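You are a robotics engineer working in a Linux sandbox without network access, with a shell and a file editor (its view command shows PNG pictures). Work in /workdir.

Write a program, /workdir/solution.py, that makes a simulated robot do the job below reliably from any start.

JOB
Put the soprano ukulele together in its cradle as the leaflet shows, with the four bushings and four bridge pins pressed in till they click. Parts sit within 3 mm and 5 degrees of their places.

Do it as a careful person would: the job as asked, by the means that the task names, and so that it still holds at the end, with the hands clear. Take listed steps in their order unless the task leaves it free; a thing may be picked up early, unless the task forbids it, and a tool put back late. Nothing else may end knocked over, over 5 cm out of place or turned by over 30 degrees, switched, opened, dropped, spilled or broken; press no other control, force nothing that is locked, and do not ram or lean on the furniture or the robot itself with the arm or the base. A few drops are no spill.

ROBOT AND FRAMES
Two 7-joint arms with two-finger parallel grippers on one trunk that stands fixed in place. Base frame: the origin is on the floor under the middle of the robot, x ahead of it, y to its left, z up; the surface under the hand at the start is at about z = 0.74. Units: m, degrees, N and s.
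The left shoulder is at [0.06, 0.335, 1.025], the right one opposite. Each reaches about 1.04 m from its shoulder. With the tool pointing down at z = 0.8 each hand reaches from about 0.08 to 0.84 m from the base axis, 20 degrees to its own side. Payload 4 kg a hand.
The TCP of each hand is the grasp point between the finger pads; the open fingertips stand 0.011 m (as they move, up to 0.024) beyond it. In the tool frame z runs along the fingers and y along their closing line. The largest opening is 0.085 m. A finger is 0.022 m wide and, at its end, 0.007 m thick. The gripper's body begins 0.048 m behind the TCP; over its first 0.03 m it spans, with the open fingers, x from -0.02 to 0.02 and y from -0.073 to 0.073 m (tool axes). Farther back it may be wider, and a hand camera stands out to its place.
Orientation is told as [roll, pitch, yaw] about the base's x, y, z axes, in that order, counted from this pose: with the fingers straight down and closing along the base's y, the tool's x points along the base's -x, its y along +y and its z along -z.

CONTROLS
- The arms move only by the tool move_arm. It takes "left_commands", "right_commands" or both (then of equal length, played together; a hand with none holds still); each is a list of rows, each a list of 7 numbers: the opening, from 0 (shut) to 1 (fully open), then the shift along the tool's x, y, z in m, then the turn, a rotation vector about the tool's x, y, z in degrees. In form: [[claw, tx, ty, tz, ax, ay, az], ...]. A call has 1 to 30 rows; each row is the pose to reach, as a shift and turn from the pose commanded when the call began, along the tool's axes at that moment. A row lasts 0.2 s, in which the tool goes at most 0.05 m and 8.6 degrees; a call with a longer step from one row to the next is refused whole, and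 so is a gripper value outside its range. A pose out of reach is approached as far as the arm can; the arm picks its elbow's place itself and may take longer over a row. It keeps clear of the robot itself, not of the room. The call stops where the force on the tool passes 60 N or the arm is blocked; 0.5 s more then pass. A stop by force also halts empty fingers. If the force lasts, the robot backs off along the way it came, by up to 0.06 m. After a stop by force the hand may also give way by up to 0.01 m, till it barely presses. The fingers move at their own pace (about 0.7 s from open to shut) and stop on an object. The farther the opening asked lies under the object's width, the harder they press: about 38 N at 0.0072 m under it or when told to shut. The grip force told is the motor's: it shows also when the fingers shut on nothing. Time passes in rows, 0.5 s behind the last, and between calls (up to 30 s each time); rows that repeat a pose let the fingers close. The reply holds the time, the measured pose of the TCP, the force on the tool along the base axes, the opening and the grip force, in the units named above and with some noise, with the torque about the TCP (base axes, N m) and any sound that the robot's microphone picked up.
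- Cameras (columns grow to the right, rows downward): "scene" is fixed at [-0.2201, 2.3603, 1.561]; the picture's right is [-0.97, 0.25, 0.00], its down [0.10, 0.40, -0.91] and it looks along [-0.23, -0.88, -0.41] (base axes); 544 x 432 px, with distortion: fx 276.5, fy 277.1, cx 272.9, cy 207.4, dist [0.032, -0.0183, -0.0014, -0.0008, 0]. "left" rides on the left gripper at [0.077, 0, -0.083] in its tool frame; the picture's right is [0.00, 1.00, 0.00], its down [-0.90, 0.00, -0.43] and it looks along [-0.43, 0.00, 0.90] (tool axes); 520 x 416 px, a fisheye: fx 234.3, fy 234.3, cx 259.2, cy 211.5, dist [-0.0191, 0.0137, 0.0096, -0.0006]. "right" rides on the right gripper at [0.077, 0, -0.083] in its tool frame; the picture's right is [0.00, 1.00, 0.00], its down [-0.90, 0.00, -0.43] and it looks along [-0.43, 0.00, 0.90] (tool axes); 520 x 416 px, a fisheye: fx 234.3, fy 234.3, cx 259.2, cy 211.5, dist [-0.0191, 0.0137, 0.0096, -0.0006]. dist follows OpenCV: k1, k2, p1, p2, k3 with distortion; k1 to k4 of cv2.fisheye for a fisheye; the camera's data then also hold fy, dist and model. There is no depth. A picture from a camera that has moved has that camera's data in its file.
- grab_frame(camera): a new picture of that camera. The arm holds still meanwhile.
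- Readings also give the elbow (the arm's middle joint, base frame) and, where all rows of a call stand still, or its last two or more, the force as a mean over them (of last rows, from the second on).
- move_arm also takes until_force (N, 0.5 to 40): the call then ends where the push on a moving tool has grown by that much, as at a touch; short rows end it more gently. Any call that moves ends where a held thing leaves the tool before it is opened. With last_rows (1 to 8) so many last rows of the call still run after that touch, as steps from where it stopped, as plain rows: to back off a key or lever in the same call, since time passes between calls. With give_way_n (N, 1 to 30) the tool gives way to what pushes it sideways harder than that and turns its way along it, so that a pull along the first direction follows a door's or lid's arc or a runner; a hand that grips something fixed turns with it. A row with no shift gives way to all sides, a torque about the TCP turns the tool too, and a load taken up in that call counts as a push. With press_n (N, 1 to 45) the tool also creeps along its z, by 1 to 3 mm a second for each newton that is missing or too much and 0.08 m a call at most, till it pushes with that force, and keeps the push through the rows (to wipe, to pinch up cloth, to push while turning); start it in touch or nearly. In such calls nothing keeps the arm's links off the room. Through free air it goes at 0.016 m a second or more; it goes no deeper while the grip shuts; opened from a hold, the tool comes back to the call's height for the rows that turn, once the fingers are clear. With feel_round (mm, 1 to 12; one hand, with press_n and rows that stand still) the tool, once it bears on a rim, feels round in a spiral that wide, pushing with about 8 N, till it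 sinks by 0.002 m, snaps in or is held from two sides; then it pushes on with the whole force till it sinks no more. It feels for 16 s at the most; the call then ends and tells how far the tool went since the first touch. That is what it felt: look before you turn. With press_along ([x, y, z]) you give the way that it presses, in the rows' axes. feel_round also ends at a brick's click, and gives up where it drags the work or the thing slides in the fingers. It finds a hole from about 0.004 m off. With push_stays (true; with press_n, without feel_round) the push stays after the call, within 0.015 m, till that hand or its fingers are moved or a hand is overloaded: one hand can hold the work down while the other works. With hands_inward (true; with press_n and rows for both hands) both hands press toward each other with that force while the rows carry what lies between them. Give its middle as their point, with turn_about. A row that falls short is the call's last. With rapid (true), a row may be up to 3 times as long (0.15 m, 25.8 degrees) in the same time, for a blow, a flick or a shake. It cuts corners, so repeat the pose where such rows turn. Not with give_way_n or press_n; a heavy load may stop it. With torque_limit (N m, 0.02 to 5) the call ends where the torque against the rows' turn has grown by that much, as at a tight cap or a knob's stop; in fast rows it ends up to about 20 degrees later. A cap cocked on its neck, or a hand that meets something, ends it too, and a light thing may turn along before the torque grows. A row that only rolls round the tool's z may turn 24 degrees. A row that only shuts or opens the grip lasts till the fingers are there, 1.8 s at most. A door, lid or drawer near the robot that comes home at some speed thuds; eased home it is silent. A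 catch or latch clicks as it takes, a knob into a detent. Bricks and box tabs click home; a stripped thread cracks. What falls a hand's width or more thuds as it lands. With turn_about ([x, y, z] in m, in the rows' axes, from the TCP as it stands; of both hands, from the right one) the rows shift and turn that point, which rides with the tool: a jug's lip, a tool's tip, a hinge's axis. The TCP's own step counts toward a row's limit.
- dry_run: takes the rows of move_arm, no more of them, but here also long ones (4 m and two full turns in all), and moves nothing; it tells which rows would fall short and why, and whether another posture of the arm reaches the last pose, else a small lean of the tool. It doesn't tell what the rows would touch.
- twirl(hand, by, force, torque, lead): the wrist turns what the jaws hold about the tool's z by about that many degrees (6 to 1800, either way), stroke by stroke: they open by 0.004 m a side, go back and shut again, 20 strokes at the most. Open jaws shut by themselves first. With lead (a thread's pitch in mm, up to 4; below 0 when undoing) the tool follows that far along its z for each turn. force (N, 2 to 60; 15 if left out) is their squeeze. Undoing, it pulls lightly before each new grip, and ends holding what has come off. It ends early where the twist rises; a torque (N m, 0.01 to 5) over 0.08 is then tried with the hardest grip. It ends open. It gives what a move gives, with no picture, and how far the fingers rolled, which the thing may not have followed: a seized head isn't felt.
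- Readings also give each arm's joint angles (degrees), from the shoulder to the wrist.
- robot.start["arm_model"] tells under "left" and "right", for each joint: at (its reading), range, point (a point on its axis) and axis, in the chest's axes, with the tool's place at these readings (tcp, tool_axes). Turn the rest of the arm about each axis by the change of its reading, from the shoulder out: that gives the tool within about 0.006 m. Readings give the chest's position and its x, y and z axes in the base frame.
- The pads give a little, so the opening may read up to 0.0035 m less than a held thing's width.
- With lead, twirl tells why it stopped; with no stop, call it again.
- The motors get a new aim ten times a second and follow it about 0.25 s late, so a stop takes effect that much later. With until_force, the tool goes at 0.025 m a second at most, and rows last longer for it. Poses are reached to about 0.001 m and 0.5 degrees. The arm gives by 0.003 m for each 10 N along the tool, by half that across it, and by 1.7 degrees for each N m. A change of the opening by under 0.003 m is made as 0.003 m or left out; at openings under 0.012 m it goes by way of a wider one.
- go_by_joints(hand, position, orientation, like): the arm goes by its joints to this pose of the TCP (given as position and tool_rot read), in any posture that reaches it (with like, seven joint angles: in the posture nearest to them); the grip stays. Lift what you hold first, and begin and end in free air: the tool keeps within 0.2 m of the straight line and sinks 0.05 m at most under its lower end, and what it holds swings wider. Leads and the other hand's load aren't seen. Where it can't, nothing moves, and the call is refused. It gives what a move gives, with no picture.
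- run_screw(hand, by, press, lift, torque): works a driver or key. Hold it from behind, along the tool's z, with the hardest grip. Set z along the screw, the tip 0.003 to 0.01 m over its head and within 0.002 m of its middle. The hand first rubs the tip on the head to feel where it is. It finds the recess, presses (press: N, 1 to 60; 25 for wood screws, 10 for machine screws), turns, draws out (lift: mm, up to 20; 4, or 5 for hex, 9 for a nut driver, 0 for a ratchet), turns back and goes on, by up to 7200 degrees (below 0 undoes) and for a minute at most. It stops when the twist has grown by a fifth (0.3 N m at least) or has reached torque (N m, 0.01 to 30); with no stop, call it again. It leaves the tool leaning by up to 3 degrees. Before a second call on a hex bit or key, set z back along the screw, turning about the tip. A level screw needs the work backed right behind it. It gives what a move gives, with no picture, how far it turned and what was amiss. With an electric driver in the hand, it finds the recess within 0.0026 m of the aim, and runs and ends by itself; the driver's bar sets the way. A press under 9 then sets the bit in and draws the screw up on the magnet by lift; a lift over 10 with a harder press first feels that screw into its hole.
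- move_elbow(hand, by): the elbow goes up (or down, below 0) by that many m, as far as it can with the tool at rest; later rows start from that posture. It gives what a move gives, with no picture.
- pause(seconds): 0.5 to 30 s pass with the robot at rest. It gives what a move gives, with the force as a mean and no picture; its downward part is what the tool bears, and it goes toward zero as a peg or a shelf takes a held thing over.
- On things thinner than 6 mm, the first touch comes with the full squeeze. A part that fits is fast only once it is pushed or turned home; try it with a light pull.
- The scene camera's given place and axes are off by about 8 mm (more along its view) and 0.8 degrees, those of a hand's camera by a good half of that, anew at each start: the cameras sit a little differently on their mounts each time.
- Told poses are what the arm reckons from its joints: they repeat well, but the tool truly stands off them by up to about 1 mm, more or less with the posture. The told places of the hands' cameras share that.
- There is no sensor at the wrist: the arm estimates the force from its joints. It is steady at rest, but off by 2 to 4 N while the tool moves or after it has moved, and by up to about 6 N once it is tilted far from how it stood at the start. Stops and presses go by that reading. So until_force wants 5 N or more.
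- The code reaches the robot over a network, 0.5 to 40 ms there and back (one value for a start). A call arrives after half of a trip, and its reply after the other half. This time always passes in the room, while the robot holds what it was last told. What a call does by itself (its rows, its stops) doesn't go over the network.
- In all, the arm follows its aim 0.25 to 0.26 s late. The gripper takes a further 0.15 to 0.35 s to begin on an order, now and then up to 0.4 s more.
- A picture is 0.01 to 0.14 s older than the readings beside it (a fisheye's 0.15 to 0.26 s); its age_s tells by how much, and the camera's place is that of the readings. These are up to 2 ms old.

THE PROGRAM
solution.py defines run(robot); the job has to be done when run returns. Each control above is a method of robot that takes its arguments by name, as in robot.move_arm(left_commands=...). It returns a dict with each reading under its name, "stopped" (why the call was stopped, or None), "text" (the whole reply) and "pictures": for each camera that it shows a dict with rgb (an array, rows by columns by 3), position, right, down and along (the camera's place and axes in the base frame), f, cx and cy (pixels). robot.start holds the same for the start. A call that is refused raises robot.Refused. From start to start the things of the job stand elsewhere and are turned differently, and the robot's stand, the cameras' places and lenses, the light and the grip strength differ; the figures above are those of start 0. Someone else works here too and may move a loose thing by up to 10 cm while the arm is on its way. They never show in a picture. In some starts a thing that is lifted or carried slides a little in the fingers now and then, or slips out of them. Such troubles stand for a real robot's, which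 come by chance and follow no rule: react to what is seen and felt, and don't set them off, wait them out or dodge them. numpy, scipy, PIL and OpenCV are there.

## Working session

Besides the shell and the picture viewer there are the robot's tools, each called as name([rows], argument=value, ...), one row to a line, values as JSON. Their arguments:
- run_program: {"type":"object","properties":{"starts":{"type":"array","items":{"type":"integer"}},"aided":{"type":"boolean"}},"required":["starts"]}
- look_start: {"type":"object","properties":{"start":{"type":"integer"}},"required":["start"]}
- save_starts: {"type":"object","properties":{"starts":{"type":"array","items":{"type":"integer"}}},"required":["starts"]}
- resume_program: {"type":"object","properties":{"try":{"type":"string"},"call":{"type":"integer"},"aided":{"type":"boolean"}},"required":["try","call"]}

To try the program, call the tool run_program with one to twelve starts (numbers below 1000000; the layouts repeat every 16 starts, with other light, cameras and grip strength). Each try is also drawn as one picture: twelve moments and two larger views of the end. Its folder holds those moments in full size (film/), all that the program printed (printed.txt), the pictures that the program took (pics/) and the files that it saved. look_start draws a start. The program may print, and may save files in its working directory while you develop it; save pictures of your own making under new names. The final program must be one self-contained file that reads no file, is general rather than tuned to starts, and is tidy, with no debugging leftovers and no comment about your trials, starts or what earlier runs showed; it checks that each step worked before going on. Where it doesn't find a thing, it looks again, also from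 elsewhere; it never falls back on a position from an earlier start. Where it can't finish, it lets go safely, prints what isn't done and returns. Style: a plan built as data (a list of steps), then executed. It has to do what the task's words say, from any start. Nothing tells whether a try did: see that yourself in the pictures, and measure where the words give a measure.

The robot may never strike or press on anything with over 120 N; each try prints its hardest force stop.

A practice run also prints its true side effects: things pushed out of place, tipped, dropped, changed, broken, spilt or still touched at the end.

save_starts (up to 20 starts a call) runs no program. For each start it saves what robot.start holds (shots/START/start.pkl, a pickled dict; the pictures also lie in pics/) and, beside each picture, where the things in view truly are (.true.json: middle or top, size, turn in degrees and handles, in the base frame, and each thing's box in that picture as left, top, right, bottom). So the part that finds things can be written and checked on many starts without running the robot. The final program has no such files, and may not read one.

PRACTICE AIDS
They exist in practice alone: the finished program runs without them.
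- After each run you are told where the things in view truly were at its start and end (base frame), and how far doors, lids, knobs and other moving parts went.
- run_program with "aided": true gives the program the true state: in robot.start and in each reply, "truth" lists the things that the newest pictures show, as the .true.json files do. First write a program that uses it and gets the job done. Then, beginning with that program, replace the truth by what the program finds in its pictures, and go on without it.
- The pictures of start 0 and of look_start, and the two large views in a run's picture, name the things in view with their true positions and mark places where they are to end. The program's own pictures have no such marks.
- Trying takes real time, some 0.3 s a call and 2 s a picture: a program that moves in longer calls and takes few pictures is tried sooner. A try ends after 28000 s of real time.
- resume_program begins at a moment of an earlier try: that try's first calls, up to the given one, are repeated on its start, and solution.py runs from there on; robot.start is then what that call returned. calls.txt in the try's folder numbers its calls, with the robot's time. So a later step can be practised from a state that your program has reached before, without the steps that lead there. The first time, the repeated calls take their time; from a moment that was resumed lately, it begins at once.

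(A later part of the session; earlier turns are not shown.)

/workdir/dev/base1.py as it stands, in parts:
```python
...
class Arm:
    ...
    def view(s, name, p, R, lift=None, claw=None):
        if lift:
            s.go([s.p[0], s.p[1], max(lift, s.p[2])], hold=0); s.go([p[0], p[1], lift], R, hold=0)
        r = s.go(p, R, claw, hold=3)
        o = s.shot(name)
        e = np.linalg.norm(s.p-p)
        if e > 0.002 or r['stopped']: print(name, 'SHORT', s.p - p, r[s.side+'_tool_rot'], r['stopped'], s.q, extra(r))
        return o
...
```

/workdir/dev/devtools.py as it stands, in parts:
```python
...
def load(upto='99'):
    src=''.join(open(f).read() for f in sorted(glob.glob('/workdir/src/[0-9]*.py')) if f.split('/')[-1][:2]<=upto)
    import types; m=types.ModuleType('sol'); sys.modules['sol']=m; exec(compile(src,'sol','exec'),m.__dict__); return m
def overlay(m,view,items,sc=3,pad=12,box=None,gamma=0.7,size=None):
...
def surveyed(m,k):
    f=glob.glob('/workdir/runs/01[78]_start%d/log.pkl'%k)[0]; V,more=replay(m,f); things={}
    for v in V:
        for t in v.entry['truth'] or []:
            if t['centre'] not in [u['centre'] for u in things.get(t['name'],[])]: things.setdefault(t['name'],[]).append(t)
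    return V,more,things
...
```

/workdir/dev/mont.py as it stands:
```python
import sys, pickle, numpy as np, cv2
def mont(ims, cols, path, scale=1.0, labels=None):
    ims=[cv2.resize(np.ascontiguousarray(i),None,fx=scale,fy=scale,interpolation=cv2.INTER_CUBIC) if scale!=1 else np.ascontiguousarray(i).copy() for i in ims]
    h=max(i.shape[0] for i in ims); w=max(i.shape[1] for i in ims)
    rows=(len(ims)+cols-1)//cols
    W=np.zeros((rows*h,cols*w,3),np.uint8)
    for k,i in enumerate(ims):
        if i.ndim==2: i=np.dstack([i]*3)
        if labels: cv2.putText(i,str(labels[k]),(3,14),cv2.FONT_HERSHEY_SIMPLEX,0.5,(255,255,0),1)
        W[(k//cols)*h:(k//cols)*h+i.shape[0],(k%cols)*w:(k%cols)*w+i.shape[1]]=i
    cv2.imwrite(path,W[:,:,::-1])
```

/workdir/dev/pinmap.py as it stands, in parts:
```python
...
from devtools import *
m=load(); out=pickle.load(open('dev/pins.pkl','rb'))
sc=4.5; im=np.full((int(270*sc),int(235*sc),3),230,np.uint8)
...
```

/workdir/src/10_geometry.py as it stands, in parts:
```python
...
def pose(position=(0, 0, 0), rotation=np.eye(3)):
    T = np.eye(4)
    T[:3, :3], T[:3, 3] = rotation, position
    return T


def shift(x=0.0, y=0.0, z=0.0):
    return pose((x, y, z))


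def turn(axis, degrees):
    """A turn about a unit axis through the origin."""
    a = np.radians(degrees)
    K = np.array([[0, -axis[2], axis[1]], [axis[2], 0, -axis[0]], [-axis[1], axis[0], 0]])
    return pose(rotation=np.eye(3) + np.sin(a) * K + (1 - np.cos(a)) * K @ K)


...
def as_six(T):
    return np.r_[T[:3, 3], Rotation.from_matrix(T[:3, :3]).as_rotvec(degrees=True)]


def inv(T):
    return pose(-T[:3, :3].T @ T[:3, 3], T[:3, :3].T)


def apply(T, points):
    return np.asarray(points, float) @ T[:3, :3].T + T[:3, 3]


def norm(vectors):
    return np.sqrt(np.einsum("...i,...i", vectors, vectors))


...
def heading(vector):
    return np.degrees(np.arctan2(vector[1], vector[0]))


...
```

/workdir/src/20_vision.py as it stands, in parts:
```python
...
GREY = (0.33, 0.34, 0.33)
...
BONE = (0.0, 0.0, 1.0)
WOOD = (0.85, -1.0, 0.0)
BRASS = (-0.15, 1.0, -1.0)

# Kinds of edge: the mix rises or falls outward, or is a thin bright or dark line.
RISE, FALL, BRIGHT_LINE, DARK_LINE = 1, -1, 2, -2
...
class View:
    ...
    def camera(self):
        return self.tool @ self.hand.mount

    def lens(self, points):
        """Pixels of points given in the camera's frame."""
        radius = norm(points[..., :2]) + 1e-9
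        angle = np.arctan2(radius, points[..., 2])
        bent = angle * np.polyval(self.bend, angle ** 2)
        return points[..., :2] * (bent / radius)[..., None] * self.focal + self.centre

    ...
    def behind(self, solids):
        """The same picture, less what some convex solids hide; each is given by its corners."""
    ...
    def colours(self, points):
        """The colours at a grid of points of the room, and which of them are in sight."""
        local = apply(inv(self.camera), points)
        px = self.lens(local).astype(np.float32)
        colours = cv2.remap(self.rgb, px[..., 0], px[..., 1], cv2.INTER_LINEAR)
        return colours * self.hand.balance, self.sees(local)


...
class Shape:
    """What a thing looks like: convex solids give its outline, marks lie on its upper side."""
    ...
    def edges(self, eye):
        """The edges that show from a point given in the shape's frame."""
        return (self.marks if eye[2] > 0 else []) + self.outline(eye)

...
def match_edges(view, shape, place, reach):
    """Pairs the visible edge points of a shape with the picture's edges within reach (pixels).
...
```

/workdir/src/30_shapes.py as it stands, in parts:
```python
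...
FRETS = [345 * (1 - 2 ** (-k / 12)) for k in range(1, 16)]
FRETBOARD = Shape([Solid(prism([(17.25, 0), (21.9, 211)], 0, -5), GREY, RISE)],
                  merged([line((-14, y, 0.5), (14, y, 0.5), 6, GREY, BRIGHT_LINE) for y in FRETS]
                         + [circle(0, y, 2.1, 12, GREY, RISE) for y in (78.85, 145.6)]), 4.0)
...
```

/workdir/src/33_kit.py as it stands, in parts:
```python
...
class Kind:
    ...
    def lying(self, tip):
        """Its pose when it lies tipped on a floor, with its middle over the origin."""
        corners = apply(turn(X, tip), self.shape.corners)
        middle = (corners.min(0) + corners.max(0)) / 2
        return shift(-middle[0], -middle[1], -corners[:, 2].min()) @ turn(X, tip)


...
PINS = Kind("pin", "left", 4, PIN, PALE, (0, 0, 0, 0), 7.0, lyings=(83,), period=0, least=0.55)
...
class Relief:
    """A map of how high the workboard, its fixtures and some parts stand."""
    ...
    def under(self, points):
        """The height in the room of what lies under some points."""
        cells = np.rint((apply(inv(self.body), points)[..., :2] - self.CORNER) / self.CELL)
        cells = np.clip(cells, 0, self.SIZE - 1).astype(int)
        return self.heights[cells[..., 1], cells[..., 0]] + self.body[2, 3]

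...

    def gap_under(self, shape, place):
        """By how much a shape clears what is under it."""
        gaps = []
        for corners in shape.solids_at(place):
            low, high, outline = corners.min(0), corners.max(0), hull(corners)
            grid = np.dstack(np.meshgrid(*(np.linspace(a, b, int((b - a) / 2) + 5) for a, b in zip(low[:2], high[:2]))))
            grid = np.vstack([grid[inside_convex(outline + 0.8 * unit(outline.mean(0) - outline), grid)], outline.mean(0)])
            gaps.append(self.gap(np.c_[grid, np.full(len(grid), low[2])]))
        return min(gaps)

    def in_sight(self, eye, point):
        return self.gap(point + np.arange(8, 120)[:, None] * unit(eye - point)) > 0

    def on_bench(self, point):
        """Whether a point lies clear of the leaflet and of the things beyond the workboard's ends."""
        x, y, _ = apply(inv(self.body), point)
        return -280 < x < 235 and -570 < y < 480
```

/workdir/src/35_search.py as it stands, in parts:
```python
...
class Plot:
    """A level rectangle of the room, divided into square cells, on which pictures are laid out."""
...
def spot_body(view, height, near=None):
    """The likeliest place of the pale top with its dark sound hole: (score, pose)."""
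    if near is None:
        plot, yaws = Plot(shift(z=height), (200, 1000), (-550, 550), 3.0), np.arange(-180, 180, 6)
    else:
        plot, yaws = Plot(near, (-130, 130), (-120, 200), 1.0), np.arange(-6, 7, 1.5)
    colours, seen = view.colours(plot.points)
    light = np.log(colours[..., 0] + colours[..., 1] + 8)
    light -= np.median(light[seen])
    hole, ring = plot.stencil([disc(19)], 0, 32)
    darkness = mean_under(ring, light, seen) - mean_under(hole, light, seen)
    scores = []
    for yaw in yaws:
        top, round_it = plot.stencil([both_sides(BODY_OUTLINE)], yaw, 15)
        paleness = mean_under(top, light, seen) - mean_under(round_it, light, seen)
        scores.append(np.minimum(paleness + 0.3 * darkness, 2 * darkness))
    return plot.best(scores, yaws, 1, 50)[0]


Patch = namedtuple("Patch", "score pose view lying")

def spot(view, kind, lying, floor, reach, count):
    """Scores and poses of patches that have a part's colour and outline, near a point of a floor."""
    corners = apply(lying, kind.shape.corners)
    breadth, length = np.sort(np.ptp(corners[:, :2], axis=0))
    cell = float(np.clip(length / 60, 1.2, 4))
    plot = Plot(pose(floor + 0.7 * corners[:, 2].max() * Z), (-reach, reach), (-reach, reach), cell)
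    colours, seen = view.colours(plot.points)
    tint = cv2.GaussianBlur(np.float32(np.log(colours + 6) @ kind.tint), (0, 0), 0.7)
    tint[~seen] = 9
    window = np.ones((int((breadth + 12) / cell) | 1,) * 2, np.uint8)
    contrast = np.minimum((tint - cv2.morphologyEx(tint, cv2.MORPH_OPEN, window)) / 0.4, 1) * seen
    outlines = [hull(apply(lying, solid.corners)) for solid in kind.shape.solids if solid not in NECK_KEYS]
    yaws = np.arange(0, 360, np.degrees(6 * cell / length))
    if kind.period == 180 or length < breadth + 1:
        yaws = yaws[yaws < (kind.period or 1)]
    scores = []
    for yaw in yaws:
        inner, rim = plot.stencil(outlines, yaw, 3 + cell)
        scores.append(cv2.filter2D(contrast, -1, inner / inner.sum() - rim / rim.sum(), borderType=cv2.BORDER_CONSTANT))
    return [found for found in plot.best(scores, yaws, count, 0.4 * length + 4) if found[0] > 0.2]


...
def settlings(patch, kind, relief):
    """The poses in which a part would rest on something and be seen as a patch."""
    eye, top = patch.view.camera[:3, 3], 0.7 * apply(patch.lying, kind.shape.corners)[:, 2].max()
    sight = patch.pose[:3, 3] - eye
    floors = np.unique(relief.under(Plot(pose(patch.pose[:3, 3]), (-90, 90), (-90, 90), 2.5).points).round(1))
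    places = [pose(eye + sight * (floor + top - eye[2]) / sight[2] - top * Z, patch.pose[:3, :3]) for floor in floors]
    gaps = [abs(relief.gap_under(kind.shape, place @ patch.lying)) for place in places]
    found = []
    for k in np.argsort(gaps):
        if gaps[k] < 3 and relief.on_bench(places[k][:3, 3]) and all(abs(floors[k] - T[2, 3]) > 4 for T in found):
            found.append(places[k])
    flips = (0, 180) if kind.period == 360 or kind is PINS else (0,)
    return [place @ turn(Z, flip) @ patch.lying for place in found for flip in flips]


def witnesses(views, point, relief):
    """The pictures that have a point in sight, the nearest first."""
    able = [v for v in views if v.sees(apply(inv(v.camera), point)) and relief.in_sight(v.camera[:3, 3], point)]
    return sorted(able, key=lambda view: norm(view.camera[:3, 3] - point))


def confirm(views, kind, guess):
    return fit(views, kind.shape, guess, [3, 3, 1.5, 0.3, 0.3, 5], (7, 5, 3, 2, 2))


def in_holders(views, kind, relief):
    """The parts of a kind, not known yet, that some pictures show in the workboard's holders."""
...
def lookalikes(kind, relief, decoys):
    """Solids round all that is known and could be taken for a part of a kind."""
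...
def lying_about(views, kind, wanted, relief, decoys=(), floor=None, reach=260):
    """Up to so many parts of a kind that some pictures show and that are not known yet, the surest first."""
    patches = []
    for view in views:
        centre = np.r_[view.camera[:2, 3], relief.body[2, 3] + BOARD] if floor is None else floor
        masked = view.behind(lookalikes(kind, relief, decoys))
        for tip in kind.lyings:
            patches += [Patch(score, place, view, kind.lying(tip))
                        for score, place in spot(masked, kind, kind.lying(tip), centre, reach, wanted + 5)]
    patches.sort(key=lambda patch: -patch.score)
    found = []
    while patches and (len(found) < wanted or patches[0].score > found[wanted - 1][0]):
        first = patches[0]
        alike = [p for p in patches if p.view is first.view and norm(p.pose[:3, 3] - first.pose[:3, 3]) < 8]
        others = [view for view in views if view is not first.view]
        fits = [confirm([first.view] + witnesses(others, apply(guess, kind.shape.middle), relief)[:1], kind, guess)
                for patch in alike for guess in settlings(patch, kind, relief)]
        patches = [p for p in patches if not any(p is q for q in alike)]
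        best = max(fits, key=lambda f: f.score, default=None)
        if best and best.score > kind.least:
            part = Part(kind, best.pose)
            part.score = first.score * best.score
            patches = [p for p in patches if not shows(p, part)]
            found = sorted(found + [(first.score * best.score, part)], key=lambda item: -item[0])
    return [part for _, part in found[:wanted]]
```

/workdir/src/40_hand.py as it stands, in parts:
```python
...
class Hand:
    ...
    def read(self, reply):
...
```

```bash
cd /workdir; cat > dev/t.py <<'E'
import sys; sys.path.insert(0,'dev')
from devtools import *
m=load(); ims=[]
for k in (0,11):
    V,more,things=surveyed(m,k); B=more['body']; S=[v for v in V if v.entry.get('survey')]; rel=m.Relief(B,[])
    g=B@m.shift(152,-45.7,-40); W=m.witnesses(S,m.apply(g,(0,105,0)),rel)[:2]; f=m.confirm(W,m.FRETBOARDS,g); print(k,f.scores,m.as_six(m.inv(g)@f.pose))
    for v in W:
        ims.append(overlay(m,v,[(m.FRETBOARD,f.pose)],size=780))
        for e in m.FRETBOARD.edges(m.apply(m.inv(f.pose),v.camera[:3,3])):
            P,q,n,w=m.match_edges(v,m.Shape(marks=[e]),m.inv(v.camera)@f.pose,2); r=((v.lens(m.apply(m.inv(v.camera)@f.pose,P))-q)*n).sum(1)
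            print('   kind',e.kind,len(P),'w %.2f'%w.mean(),'in %.2f'%(abs(r)<0.8).mean(),'r %.2f'%np.median(r))
mont(ims,2,'v/a.png')
P=pickle.load(open('dev/pins.pkl','rb'))
for k in (4,5,8): print(k,[np.round(p[:3,3]).tolist() for p in P[k]] if not isinstance(P[k][0],tuple) else P[k])
E
python3 dev/t.py
```

```text
0 [0.61 0.56] [ 2.87 -0.72  0.46 -0.1   0.04  0.66]
   kind 2 90 w 1.00 in 1.00 r -0.01
   kind 1 24 w 0.92 in 0.33 r 0.62
   kind 1 126 w 0.62 in 0.46 r -0.04
   kind 2 90 w 1.00 in 1.00 r 0.03
   kind 1 24 w 0.81 in 0.17 r -0.17
   kind 1 128 w 0.72 in 0.35 r -0.40
11 [0.71 0.52] [ 0.15 -0.23  0.67 -0.06 -0.04  0.1 ]
   kind 2 90 w 1.00 in 1.00 r -0.01
   kind 1 24 w 0.96 in 0.92 r 0.12
   kind 1 126 w 0.53 in 0.49 r 0.12
   kind 2 90 w 1.00 in 1.00 r 0.07
   kind 1 24 w 0.95 in 0.33 r -0.45
   kind 1 128 w 0.81 in 0.25 r -0.83
4 [[-110.0, 284.0, -63.0], [-121.0, 270.0, -63.0], [-56.0, 330.0, -63.0], [32.0, 312.0, -63.0]]
5 [[-139.0, 227.0, -63.0], [-137.0, 298.0, -63.0], [-109.0, 266.0, -62.0], [90.0, 183.0, -50.0]]
8 [[-26.0, -94.0, -50.0], [-82.0, 319.0, -63.0], [-107.0, 293.0, -63.0], [60.0, 293.0, -63.0]]
```

View /workdir/v/a.png

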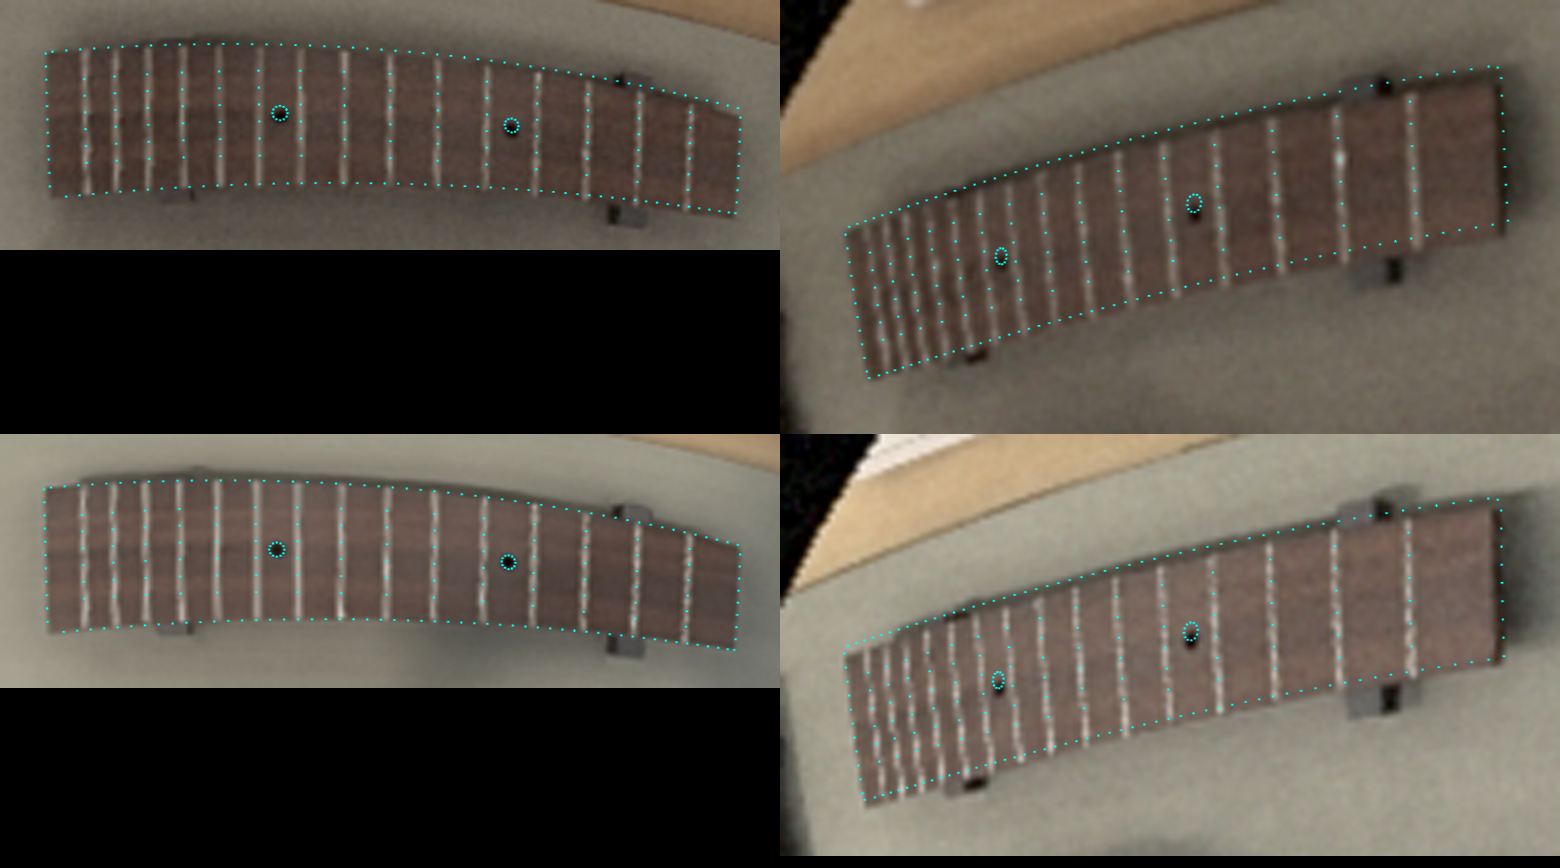

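```bash
cd /workdir; cat > dev/t.py <<'E'
import sys; sys.path.insert(0,'dev')
from devtools import *
m=load(); ims=[]
D={k:surveyed(m,k) for k in (0,3,11,13,7)}
for mix in ((.85,-1,0),(.75,-1,0),(.65,-1,0),(1.1,-1.5,0),(1.1,-1.1,-.4)):
    m.FRETBOARD.solids[0].mix=mix; m.FRETBOARD.solids[0].kind=m.FALL; o=[]
    for k,(V,more,things) in D.items():
        B=more['body']; S=[v for v in V if v.entry.get('survey')]; rel=m.Relief(B,[])
        g=B@m.shift(152,-45.7,-40); W=m.witnesses(S,m.apply(g,(0,105,0)),rel)[:2]; f=m.confirm(W,m.FRETBOARDS,g); o.append('%.2f '%f.score+str(m.as_six(m.inv(g)@f.pose)[[0,2,5]]))
    print(mix,*o)
E
python3 dev/t.py
cat > dev/t_dbg.py <<'E'
import sys; sys.path.insert(0,'dev')
from devtools import *
m=load(); k=int(sys.argv[1]); kind=getattr(m,sys.argv[2]); near=np.array(eval(sys.argv[3]))
V,more,things=surveyed(m,k); B=more['body']; S=[v for v in V if v.entry.get('survey')]; parts=[]
for kd in m.KINDS:
    if kd is not kind: parts+=m.in_holders(S,kd,m.Relief(B,list(parts)))
rel=m.Relief(B,parts)
for i,v in enumerate(S):
    for tip in kind.lyings:
      for sc,pl in m.spot(v.behind(m.lookalikes(kind,rel,())),kind,kind.lying(tip),np.r_[v.camera[:2,3],B[2,3]+m.BOARD],260,9):
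        if m.norm((m.inv(B)@pl)[:2,3]-near[:2])>near[2]: continue
        st=m.settlings(m.Patch(sc,pl,v,kind.lying(tip)),kind,rel); F=[m.confirm([v]+m.witnesses([u for u in S if u is not v],m.apply(g,kind.shape.middle),rel)[:1],kind,g) for g in st]
        print(i,' %.2f'%sc,tip,(m.inv(B)@pl)[:3,3],'%.0f'%m.heading(pl[:,0]),[((m.inv(B)@f.pose)[:3,3].round(),f.scores) for f in F])
E
python3 dev/t_dbg.py 8 PINS "(-17,-91,25)"; echo; python3 dev/t_dbg.py 5 PINS "(90,183,25)"; echo; python3 dev/t_dbg.py 4 PINS "(-115,277,25)"; echo; python3 dev/t_dbg.py 5 NECKS "(170,-270,50)"
```

```text
(0.85, -1, 0) 0.61 [0.55 0.46 0.2 ] 0.61 [1.36 1.07 0.17] 0.60 [0.18 0.71 0.12] 0.60 [ 0.83 -0.93  0.22] 0.58 [-2.46  1.66 -0.09]
(0.75, -1, 0) 0.62 [0.57 0.45 0.19] 0.64 [1.4  1.01 0.16] 0.62 [0.25 0.7  0.13] 0.61 [ 0.86 -0.84  0.24] 0.61 [-2.4   1.67  0.01]
(0.65, -1, 0) 0.63 [0.54 0.46 0.15] 0.66 [1.29 0.96 0.1 ] 0.63 [0.24 0.69 0.13] 0.61 [ 0.93 -0.8   0.27] 0.64 [-2.41  1.65  0.02]
(1.1, -1.5, 0) 0.67 [0.57 0.45 0.17] 0.69 [1.18 0.99 0.06] 0.65 [0.22 0.67 0.13] 0.64 [ 0.93 -0.81  0.27] 0.67 [-2.41  1.71  0.  ]
(1.1, -1.1, -0.4) 0.67 [0.56 0.46 0.17] 0.69 [1.42 0.99 0.15] 0.66 [0.23 0.67 0.13] 0.64 [ 0.93 -0.83  0.28] 0.67 [-2.38  1.68  0.03]
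0  0.50 83 [-18.65 -90.52 -50.17] -77 [(array([-26., -94., -49.]), array([0.87, 0.91])), (array([-10., -89., -49.]), array([0.61, 0.5 ]))]
3  0.63 83 [-18.3  -91.16 -50.17] -61 [(array([-26., -94., -49.]), array([0.9 , 0.85])), (array([ -9., -88., -49.]), array([0.51, 0.59]))]

4  0.71 83 [ 81.46 185.26 -50.17] 83 [(array([ 90., 183., -49.]), array([0.94, 0.8 ])), (array([ 73., 188., -49.]), array([0.56, 0.68]))]
5  0.74 83 [ 80.86 185.16 -50.17] 66 [(array([ 90., 183., -49.]), array([0.82, 0.93])), (array([ 73., 188., -49.]), array([0.62, 0.52]))]
7  0.71 83 [ 82.12 184.22 -50.17] 83 [(array([ 90., 184., -51.]), array([0.92, 0.95])), (array([ 74., 186., -51.]), array([0.54, 0.56]))]

6  0.57 83 [-109.93  294.29  -50.17] 0 [(array([-110.,  284.,  -63.]), array([0.83, 0.85])), (array([-108.,  300.,  -66.]), array([0.65, 0.49]))]
7  0.48 83 [-109.5   283.67  -50.17] -11 [(array([-110.,  284.,  -63.]), array([0.81, 0.81])), (array([-107.,  300.,  -66.]), array([0.59, 0.66]))]

0  0.29 4 [ 144.91 -270.15  -23.48] -172 [(array([ 163., -379.,   13.]), array([0.07, 0.04])), (array([ 112., -130.,   13.]), array([0.03, 0.07]))]
1  0.53 0 [ 170.13 -270.08  -19.78] -2 []
1  0.54 4 [ 170.13 -270.08  -23.48] -3 []
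2  0.35 4 [ 123.68 -281.68  -23.48] -177 []
3  0.41 0 [ 123.42 -265.12  -19.78] 179 []
3  0.36 4 [ 127.42 -265.12  -23.48] 0 [(array([ 109., -121.,   15.]), array([0.12, 0.  ])), (array([ 109., -374.,   14.]), array([0.08, 0.  ]))]
```

```bash
cd /workdir; cat > dev/ed.py <<'E'
def sub(path, old, new):
    s=open(path).read(); assert s.count(old)==1, (path, old[:60], s.count(old)); open(path,'w').write(s.replace(old,new))
def between(path, a, b, new):
    s=open(path).read(); i=s.index(a); j=s.index(b,i) if b else len(s); open(path,'w').write(s[:i]+new+s[j:])
E
python3 - <<'E'
import sys; sys.path.insert(0,'dev'); from ed import *
sub('src/20_vision.py','WOOD = (0.85, -1.0, 0.0)\n','WOOD = (0.85, -1.0, 0.0)\nROSEWOOD = (1.7, -2.2, 0.0)\n')
sub('src/30_shapes.py','(21.9, 211)], 0, -5), GREY, RISE)]','(21.9, 211)], 0, -5), ROSEWOOD)]')
k='src/33_kit.py'
between(k,'    def gap_under(','    def in_sight','')
between(k,'    def on_bench(',None,'''    def on_bench(self, points):
        """Whether points lie clear of the leaflet and of the things beyond the workboard's ends."""
        x, y, _ = np.moveaxis(apply(inv(self.body), points), -1, 0)
        return (-280 < x) & (x < 245) & (-570 < y) & (y < 460)
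''')
f='src/35_search.py'
sub(f,'def spot(view, kind, lying, floor, reach, count):','def spot(view, kind, lying, relief, floor, reach, count):')
sub(f,'''    colours, seen = view.colours(plot.points)
    tint =''','''    colours, seen = view.colours(plot.points)
    seen &= relief.on_bench(plot.points)
    tint =''')
sub(f,'spot(masked, kind, kind.lying(tip), centre, reach, wanted + 5)','spot(masked, kind, kind.lying(tip), relief, centre, reach, wanted + 5)')
between(f,'    floors = np.unique(','def witnesses','''    flips = (0, 180) if kind.period == 360 or kind is PINS else (0,)
    found = []
    for floor in np.unique(relief.under(Plot(pose(patch.pose[:3, 3]), (-90, 90), (-90, 90), 2.5).points).round()):
        place = pose(eye + sight * (floor + top - eye[2]) / sight[2] - top * Z, patch.pose[:3, :3])
        borne = abs(relief.under(apply(place @ patch.lying, kind.shape.corners)) - floor) < 1.5
        if borne.mean() > 0.25:
            found += [place @ turn(Z, flip) @ patch.lying for flip in flips]
    return found


''')
sub('dev/t_dbg.py','kind.lying(tip),np.r_','kind.lying(tip),rel,np.r_')
E
export OMP_NUM_THREADS=1; (python3 dev/t_search.py 0,1,2,3,4,5,6,7 > /tmp/a & python3 dev/t_search.py 8,9,10,11,12,13,14,15 > /tmp/b; wait); cat /tmp/a /tmp/b;  (python3 dev/t_search.py 0,1,2,3,4,5 fretboard,bridge,nut,saddle,bushing > /tmp/a & python3 dev/t_search.py 8,9,10,11,12,13 fretboard,bridge,nut,saddle,bushing > /tmp/b; wait); cat /tmp/a /tmp/b
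```

```text
0 12s nec 0.34 | fre 0.71 | bri 0.97 | nut 0.82 | sad 0.97 | bus 0.75 0.79 0.74 0.80 | pin 0.62 0.61 0.57 0.51
1 5s nec 0.96 | fre 0.74 | bri 0.95 | nut 0.89 | sad 1.00 | bus 0.76 0.63 0.63 0.65 | pin 0.65 0.64 0.53 0.48
2 7s nec 0.39 | fre 0.78 | bri 0.96 | nut 0.81 | sad 1.00 | bus 0.80 0.79 0.75 0.75 | pin 0.70 0.70 0.52 0.51
3 5s nec 0.97 | fre 0.70 | bri 0.95 | nut 0.97 | sad 1.00 | bus 0.80 0.82 0.76 0.68 | pin 0.69 0.53(4) 0.50 0.50
4 6s nec 0.98 | fre 0.77 | bri 0.95 | nut 0.89 | sad 0.98 | bus 0.84 0.75 0.81 0.79 | pin 0.53 0.48 0.48 0.37(!156,-266,-52)
5 8s nec 0.49 | fre 0.82 | bri 0.94 | nut 0.86 | sad 1.00 | bus 0.80 0.70 0.75 0.69 | pin 0.64 0.47 0.46 0.38
6 5s nec 0.95 | fre 0.77 | bri 0.92 | nut 0.91 | sad 1.00 | bus 0.67 0.69 0.61 0.73 | pin 0.57 0.55 0.55 0.47(3)
7 7s nec 0.45 | fre 0.67 | bri 0.89 | nut 0.94 | sad 0.78 | bus 0.75 0.74 0.74 0.66 | pin 0.63 0.58 0.53 0.47
8 6s nec 0.96 | fre 0.77 | bri 0.95 | nut 0.82 | sad 1.00 | bus 0.74 0.67 0.68 0.71 | pin 0.56 0.54 0.49 0.45
9 4s nec 0.98 | fre 0.76 | bri 0.99 | nut 0.91 | sad 1.00 | bus 0.79 0.77 0.79 0.80 | pin 0.66 0.65 0.63 0.59(4)
10 13s nec 0.36 | fre 0.73 | bri 0.91 | nut 0.79 | sad 1.00 | bus 0.75 0.75 0.73 0.73 | pin 0.61 0.54 0.53 0.42
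11 6s nec 0.79 | fre 0.68 | bri 0.95 | nut 1.00 | sad 0.97 | bus 0.77 0.80 0.77 0.82 | pin 0.54 0.51 0.49 0.41
12 3s nec 0.96 | fre 0.68 | bri 0.97 | nut 0.79 | sad 1.00 | bus 0.80 0.69 0.62 0.72 | pin 0.62 0.60 0.59 0.55
13 5s nec 0.95 | fre 0.67 | bri 0.93 | nut 0.81 | sad 0.99 | bus 0.69 0.69 0.74 0.66 | pin 0.63 0.55 0.55 0.50
14 4s nec 0.98 | fre 0.83 | bri 0.92 | nut 0.93 | sad 0.99 | bus 0.75 0.73 0.69 0.70 | pin 0.62 0.55 0.53 0.52
15 5s nec 0.95 | fre 0.76 | bri 0.95 | nut 0.89 | sad 1.00 | bus 0.76 0.75 0.72 0.70 | pin 0.69 0.63 0.54 0.47
0 32s fre  MISSING | bri 0.22(!213,-1,-52) | nut 0.56(!-18,202,-51) | sad 0.55(!148,127,-55) | bus 0.50 0.50 0.48 0.47
1 20s fre  MISSING | bri 0.47 | nut 0.63(!-34,199,-43) | sad 0.52(!158,137,-54) | bus 0.42 0.41 0.40 0.37
2 23s fre  MISSING | bri 0.22(9) | nut 0.57(8) | sad 0.81 | bus 0.59 0.51 0.50 0.48
3 22s fre  MISSING | bri 0.22(10) | nut 0.55(8) | sad 0.77 | bus 0.56 0.54 0.51 0.42
4 20s fre  MISSING | bri 0.23(!217,91,-64) | nut 0.59(8) | sad 0.79 | bus 0.51 0.50 0.50 0.47
5 22s fre  MISSING | bri 0.29(6) | nut 0.64(!-18,203,-52) | sad 0.52(!158,137,-54) | bus 0.50 0.45 0.41 0.40
8 23s fre  MISSING | bri 0.21(10) | nut 0.53(!-13,199,-43) | sad 0.53(!158,137,-54) | bus 0.51 0.45 0.42 0.40
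9 24s fre  MISSING | bri 0.28(!214,104,-54) | nut 0.65(5) | sad 0.58(!148,127,-55) | bus 0.61 0.54 0.52 0.50
10 26s fre  MISSING | bri 0.20(9) | nut 0.50(!153,68,-56) | sad 0.82 | bus 0.49 0.49 0.44 0.44
11 21s fre  MISSING | bri 0.21(10) | nut 0.59(8) | sad 0.78 | bus 0.53 0.50 0.49 0.48
12 21s fre  MISSING | bri 0.21(10) | nut 0.52(!-9,202,-51) | sad 0.56(!159,137,-54) | bus 0.50 0.46 0.44 0.42
13 19s fre  MISSING | bri 0.45 | nut 0.52(!-13,199,-43) | sad 0.53(!148,147,-53) | bus 0.48 0.48 0.46 0.40
```

```bash
cd /workdir; grep -h -i "heard" runs/*/printed.txt | cut -c1-260 | head -12; echo; cat runs/010*/printed.txt | cut -c1-300 | tail -12; echo; cat runs/016*/printed.txt | cut -c1-250 | head -30; head -5 runs/016*/calls.txt; ls runs/016*
```

```text
z-8        t334.3 [ 650.32 -168.24  835.55] F [-1.8 -1.7 23.1] gap 6.7 grip 0.7  ['heard: snap']
z-8        t355.5 [ 617.02 -167.84  835.45] F [-3.3 -2.3 29.2] gap 6.7 grip 1.0  ['heard: snap']

(-0.3, 0, 0) [0.  0.3 0.2] [0.  0.3 0.2] [0.  0.3 0.2] [-0.2  0.  -0.1] [ 0.7 -0.6 -0.6] [ -4.2  50.  -33.4  79.2  29.5  59.3  55.2]
(-0.3, 0, 0) [0.3 0.3 0.2] [0.3 0.3 0.2] [0.3 0.3 0.2] [-0.2  0.  -0. ] [ 0.7 -0.6 -0.5] [ -4.2  50.  -33.4  79.2  29.5  59.3  55.2]
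(-1, 0, 0) [0.6 0.1 0.3] [0.5 0.1 0.1] [0.6 0.1 0.2] [-0.2  0.  -0. ] [ 1.6  1.5 -1.9] [ -4.2  49.9 -33.4  79.4  29.5  59.2  55.2]
(1, 0, 0) [0.6 0.1 0.4] [0.4 0.2 0. ] [0.4 0.2 0.1] [-0.2  0.  -0.1] [ 1.7 -0.1 -0.5] [ -4.2  50.  -33.4  79.2  29.5  59.3  55.2]
(0, 0, 30) [0.  0.1 0.1] [ 0.   0.3 -0.4] [ 0.   0.3 -0.4] [-0.2  0.  -0.1] [ 2.1  1.7 -0.3] [ -4.5  47.8 -34.3  77.6  28.1  62.9  56.3]
(0, 0, -30) [-0.1  0.7 -0.3] [-0.1  0.5 -0.1] [-0.1  0.5 -0.1] [-0.2  0.  -0.1] [ 0.4  2.1 -1.3] [ -4.   49.9 -33.2  79.3  29.3  59.2  55.3]
(50, 0, 0) [-0.2 -0.3 -0.9] [-0.5 -0.4 -0.1] [-0.5 -0.4 -0.1] [-0.1  0.  -0. ] [ 0.6 -0.3 -0.3] [ -2.4  55.4 -32.5  66.5  29.   65.7  59.7]
(0, 0, -5) [-0.1  0.  -0.6] [ 0.   0.  -0.1] [-0.1  0.  -0.2] [-0.1  0.  -0. ] [ 2.2  0.5 -0.2] [ -2.3  55.8 -32.3  66.7  29.2  65.2  59.6]
(0, 50, 0) [ 0.1  0.2 -0.2] [-0.1  0.2  0.1] [-0.2  0.2  0. ] [-0.1  0.  -0. ] [ 0.2 -0.3  1.5] [  3.2  57.2 -31.7  63.1  28.7  66.9  56.2]
(0, 0, -5) [ 0.2  0.2 -0.4] [0.2 0.2 0.1] [0.2 0.2 0. ] [-0.1  0.  -0. ] [ 0.8 -1.3  0.1] [  3.3  57.5 -31.6  63.2  28.9  66.3  56.1]
(0, 0, -5) [-0.7  0.3 -0.1] [ 0.2  0.2 -0.2] [ 0.3  0.2 -0.1] [-0.1  0.  -0. ] [ 2.   0.7 -0.5] [  3.3  57.9 -31.4  63.4  29.   65.8  56. ]
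(0, 0, 0) [ 0.3  0.2 -0.1] [ 0.2  0.2 -0.1] [ 0.2  0.2 -0.1] [-0.1  0.  -0. ] [ 2.3  0.5 -0.5] [  3.3  57.9 -31.4  63.4  29.   65.8  56. ]

pin [626.06 440.51 744.54] 76.09369935467706 0.8777329184396185
pin [625.97 440.59 744.87] 76.38522559100078 0.727547796836239
at         t427.0 [624.56 433.34 766.91] F [0.1 0.8 3.9] gap 20.0 grip 0.0  
shut       t428.5 [624.56 433.34 766.91] F [0.1 0.8 3.9] gap 7.3 grip 33.3  
lift       t430.8 [624.06 433.34 777.21] F [0.1 1.3 1.7] gap 7.3 grip 33.2  
held [ 0.09  0.5  -0.41  0.48 -0.52 -0.  ] 0.6175902426995482 [([0.541, 0.429, 0.743], -96.0, 83), ([0.526, 0.309, 0.743], 159.0, 90), ([0.627, 0.448, 0.753], 148.0, 84), ([0.696, 0.426, 0.743], 153.0, 84)]
held six [-7.72  0.9  21.98] [ 1.   -0.01 -0.09]
insert [ 0.41 -0.91 -0.09] [ 0.03 -0.09  1.  ] (array([-55.76,  93.24, -60.94,  88.97, -30.53,  37.42, 133.42]), np.float64(1.1888249733036909))
mid        t434.2 [632.76 311.04 877.41] F [0.6 0.  2.5] gap 7.3 grip 32.8  
[ -4.5  44.7 -12.   72.6   9.5  63.6  61.7]
hover      t440.1 [646.26 244.24 851.71] F [-0.7 -0.1  2.7] gap 6.7 grip 32.3  
[-57.5  94.  -65.9  90.5 -23.2  34.7 125.9]
held [ 0.06 -1.28 -0.39  0.99  1.37 -0.  ] 0.8639045120945636 [([0.541, 0.429, 0.743], -96.0, 83), ([0.526, 0.309, 0.743], 159.0, 90), ([0.655, 0.224, 0.834], 130.0, 1), ([0.696, 0.426, 0.743], 153.0, 84)]
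bridge [-0.93  0.71 -0.07  0.    0.    0.  ] 0.3079015047098972
z17        t441.5 [646.16 244.24 848.91] F [-0.8  0.   2.5] gap 6.7 grip 32.3  
     [ 0.37 -0.23 17.61  0.19  0.07  0.22]
z14        t442.8 [646.16 244.34 846.41] F [-1.2  0.7  5. ] gap 6.7 grip 32.7  
     [ 0.44 -0.27 15.15  0.15  0.17  0.21]
z11        t444.1 [646.16 244.24 846.51] F [-1.   0.6  3.4] gap 6.7 grip 32.9 stopped in row 4 (left hand): the force on the tool changed by as much as was asked; the commanded pose now lies on the row's line, as far along as the tool got ["stopped i
     [ 0.36 -0.1  15.21 -0.18  0.07 -0.3 ]
z8         t445.5 [646.06 244.34 846.51] F [-1.   0.4  3.2] gap 6.7 grip 32.9 stopped in row 4 (left hand): the force on the tool changed by as much as was asked; the commanded pose now lies on the row's line, as far along as the tool got ["stopped i
     [ 0.49 -0.05 15.21 -0.19  0.07 -0.3 ]
[([0.651, 0.226, 0.822], 117.0, 24)]
pin [692.36 418.91 746.09] 61.255935561414276 0.9317277763055943
pin [692.35 418.93 746.27] 61.61488794512762 0.7800151533041045
at         t481.7 [690.16 411.84 777.81] F [-1.4 -0.1  3.1] gap 20.0 grip 0.1 stopped in row 5 (left hand): the force on the tool changed by as much as was asked; the commanded pose now lies on the row's line, as far along as the tool got ["stopped i
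shut       t483.2 [690.16 411.84 777.71] F [-1.1 -0.2  1.9] gap 0.0 grip 26.3  
lift       t485.6 [690.06 411.84 787.01] F [-1.5  0.6  0.1] gap 0.0 grip 26.3  
held [ 0.01  0.05 -0.05 -0.03  0.   -0.  ] 0.03979179254562267 [([0.541, 0.429, 0.743], -96.0, 83), ([0.526, 0.309, 0.743], 159.0, 90), ([0.696, 0.426, 0.743], 153.0, 84)]
held six [-7.37  1.75 31.41] [ 0.99 -0.01 -0.11]
1 5.4 s move_arm
2 6.3 s move_arm
3 8.5 s move_arm
4 9.4 s move_arm
5 10.4 s pause
calls.txt
film
film.png
log.pkl
pics
printed.txt
solution.py
```

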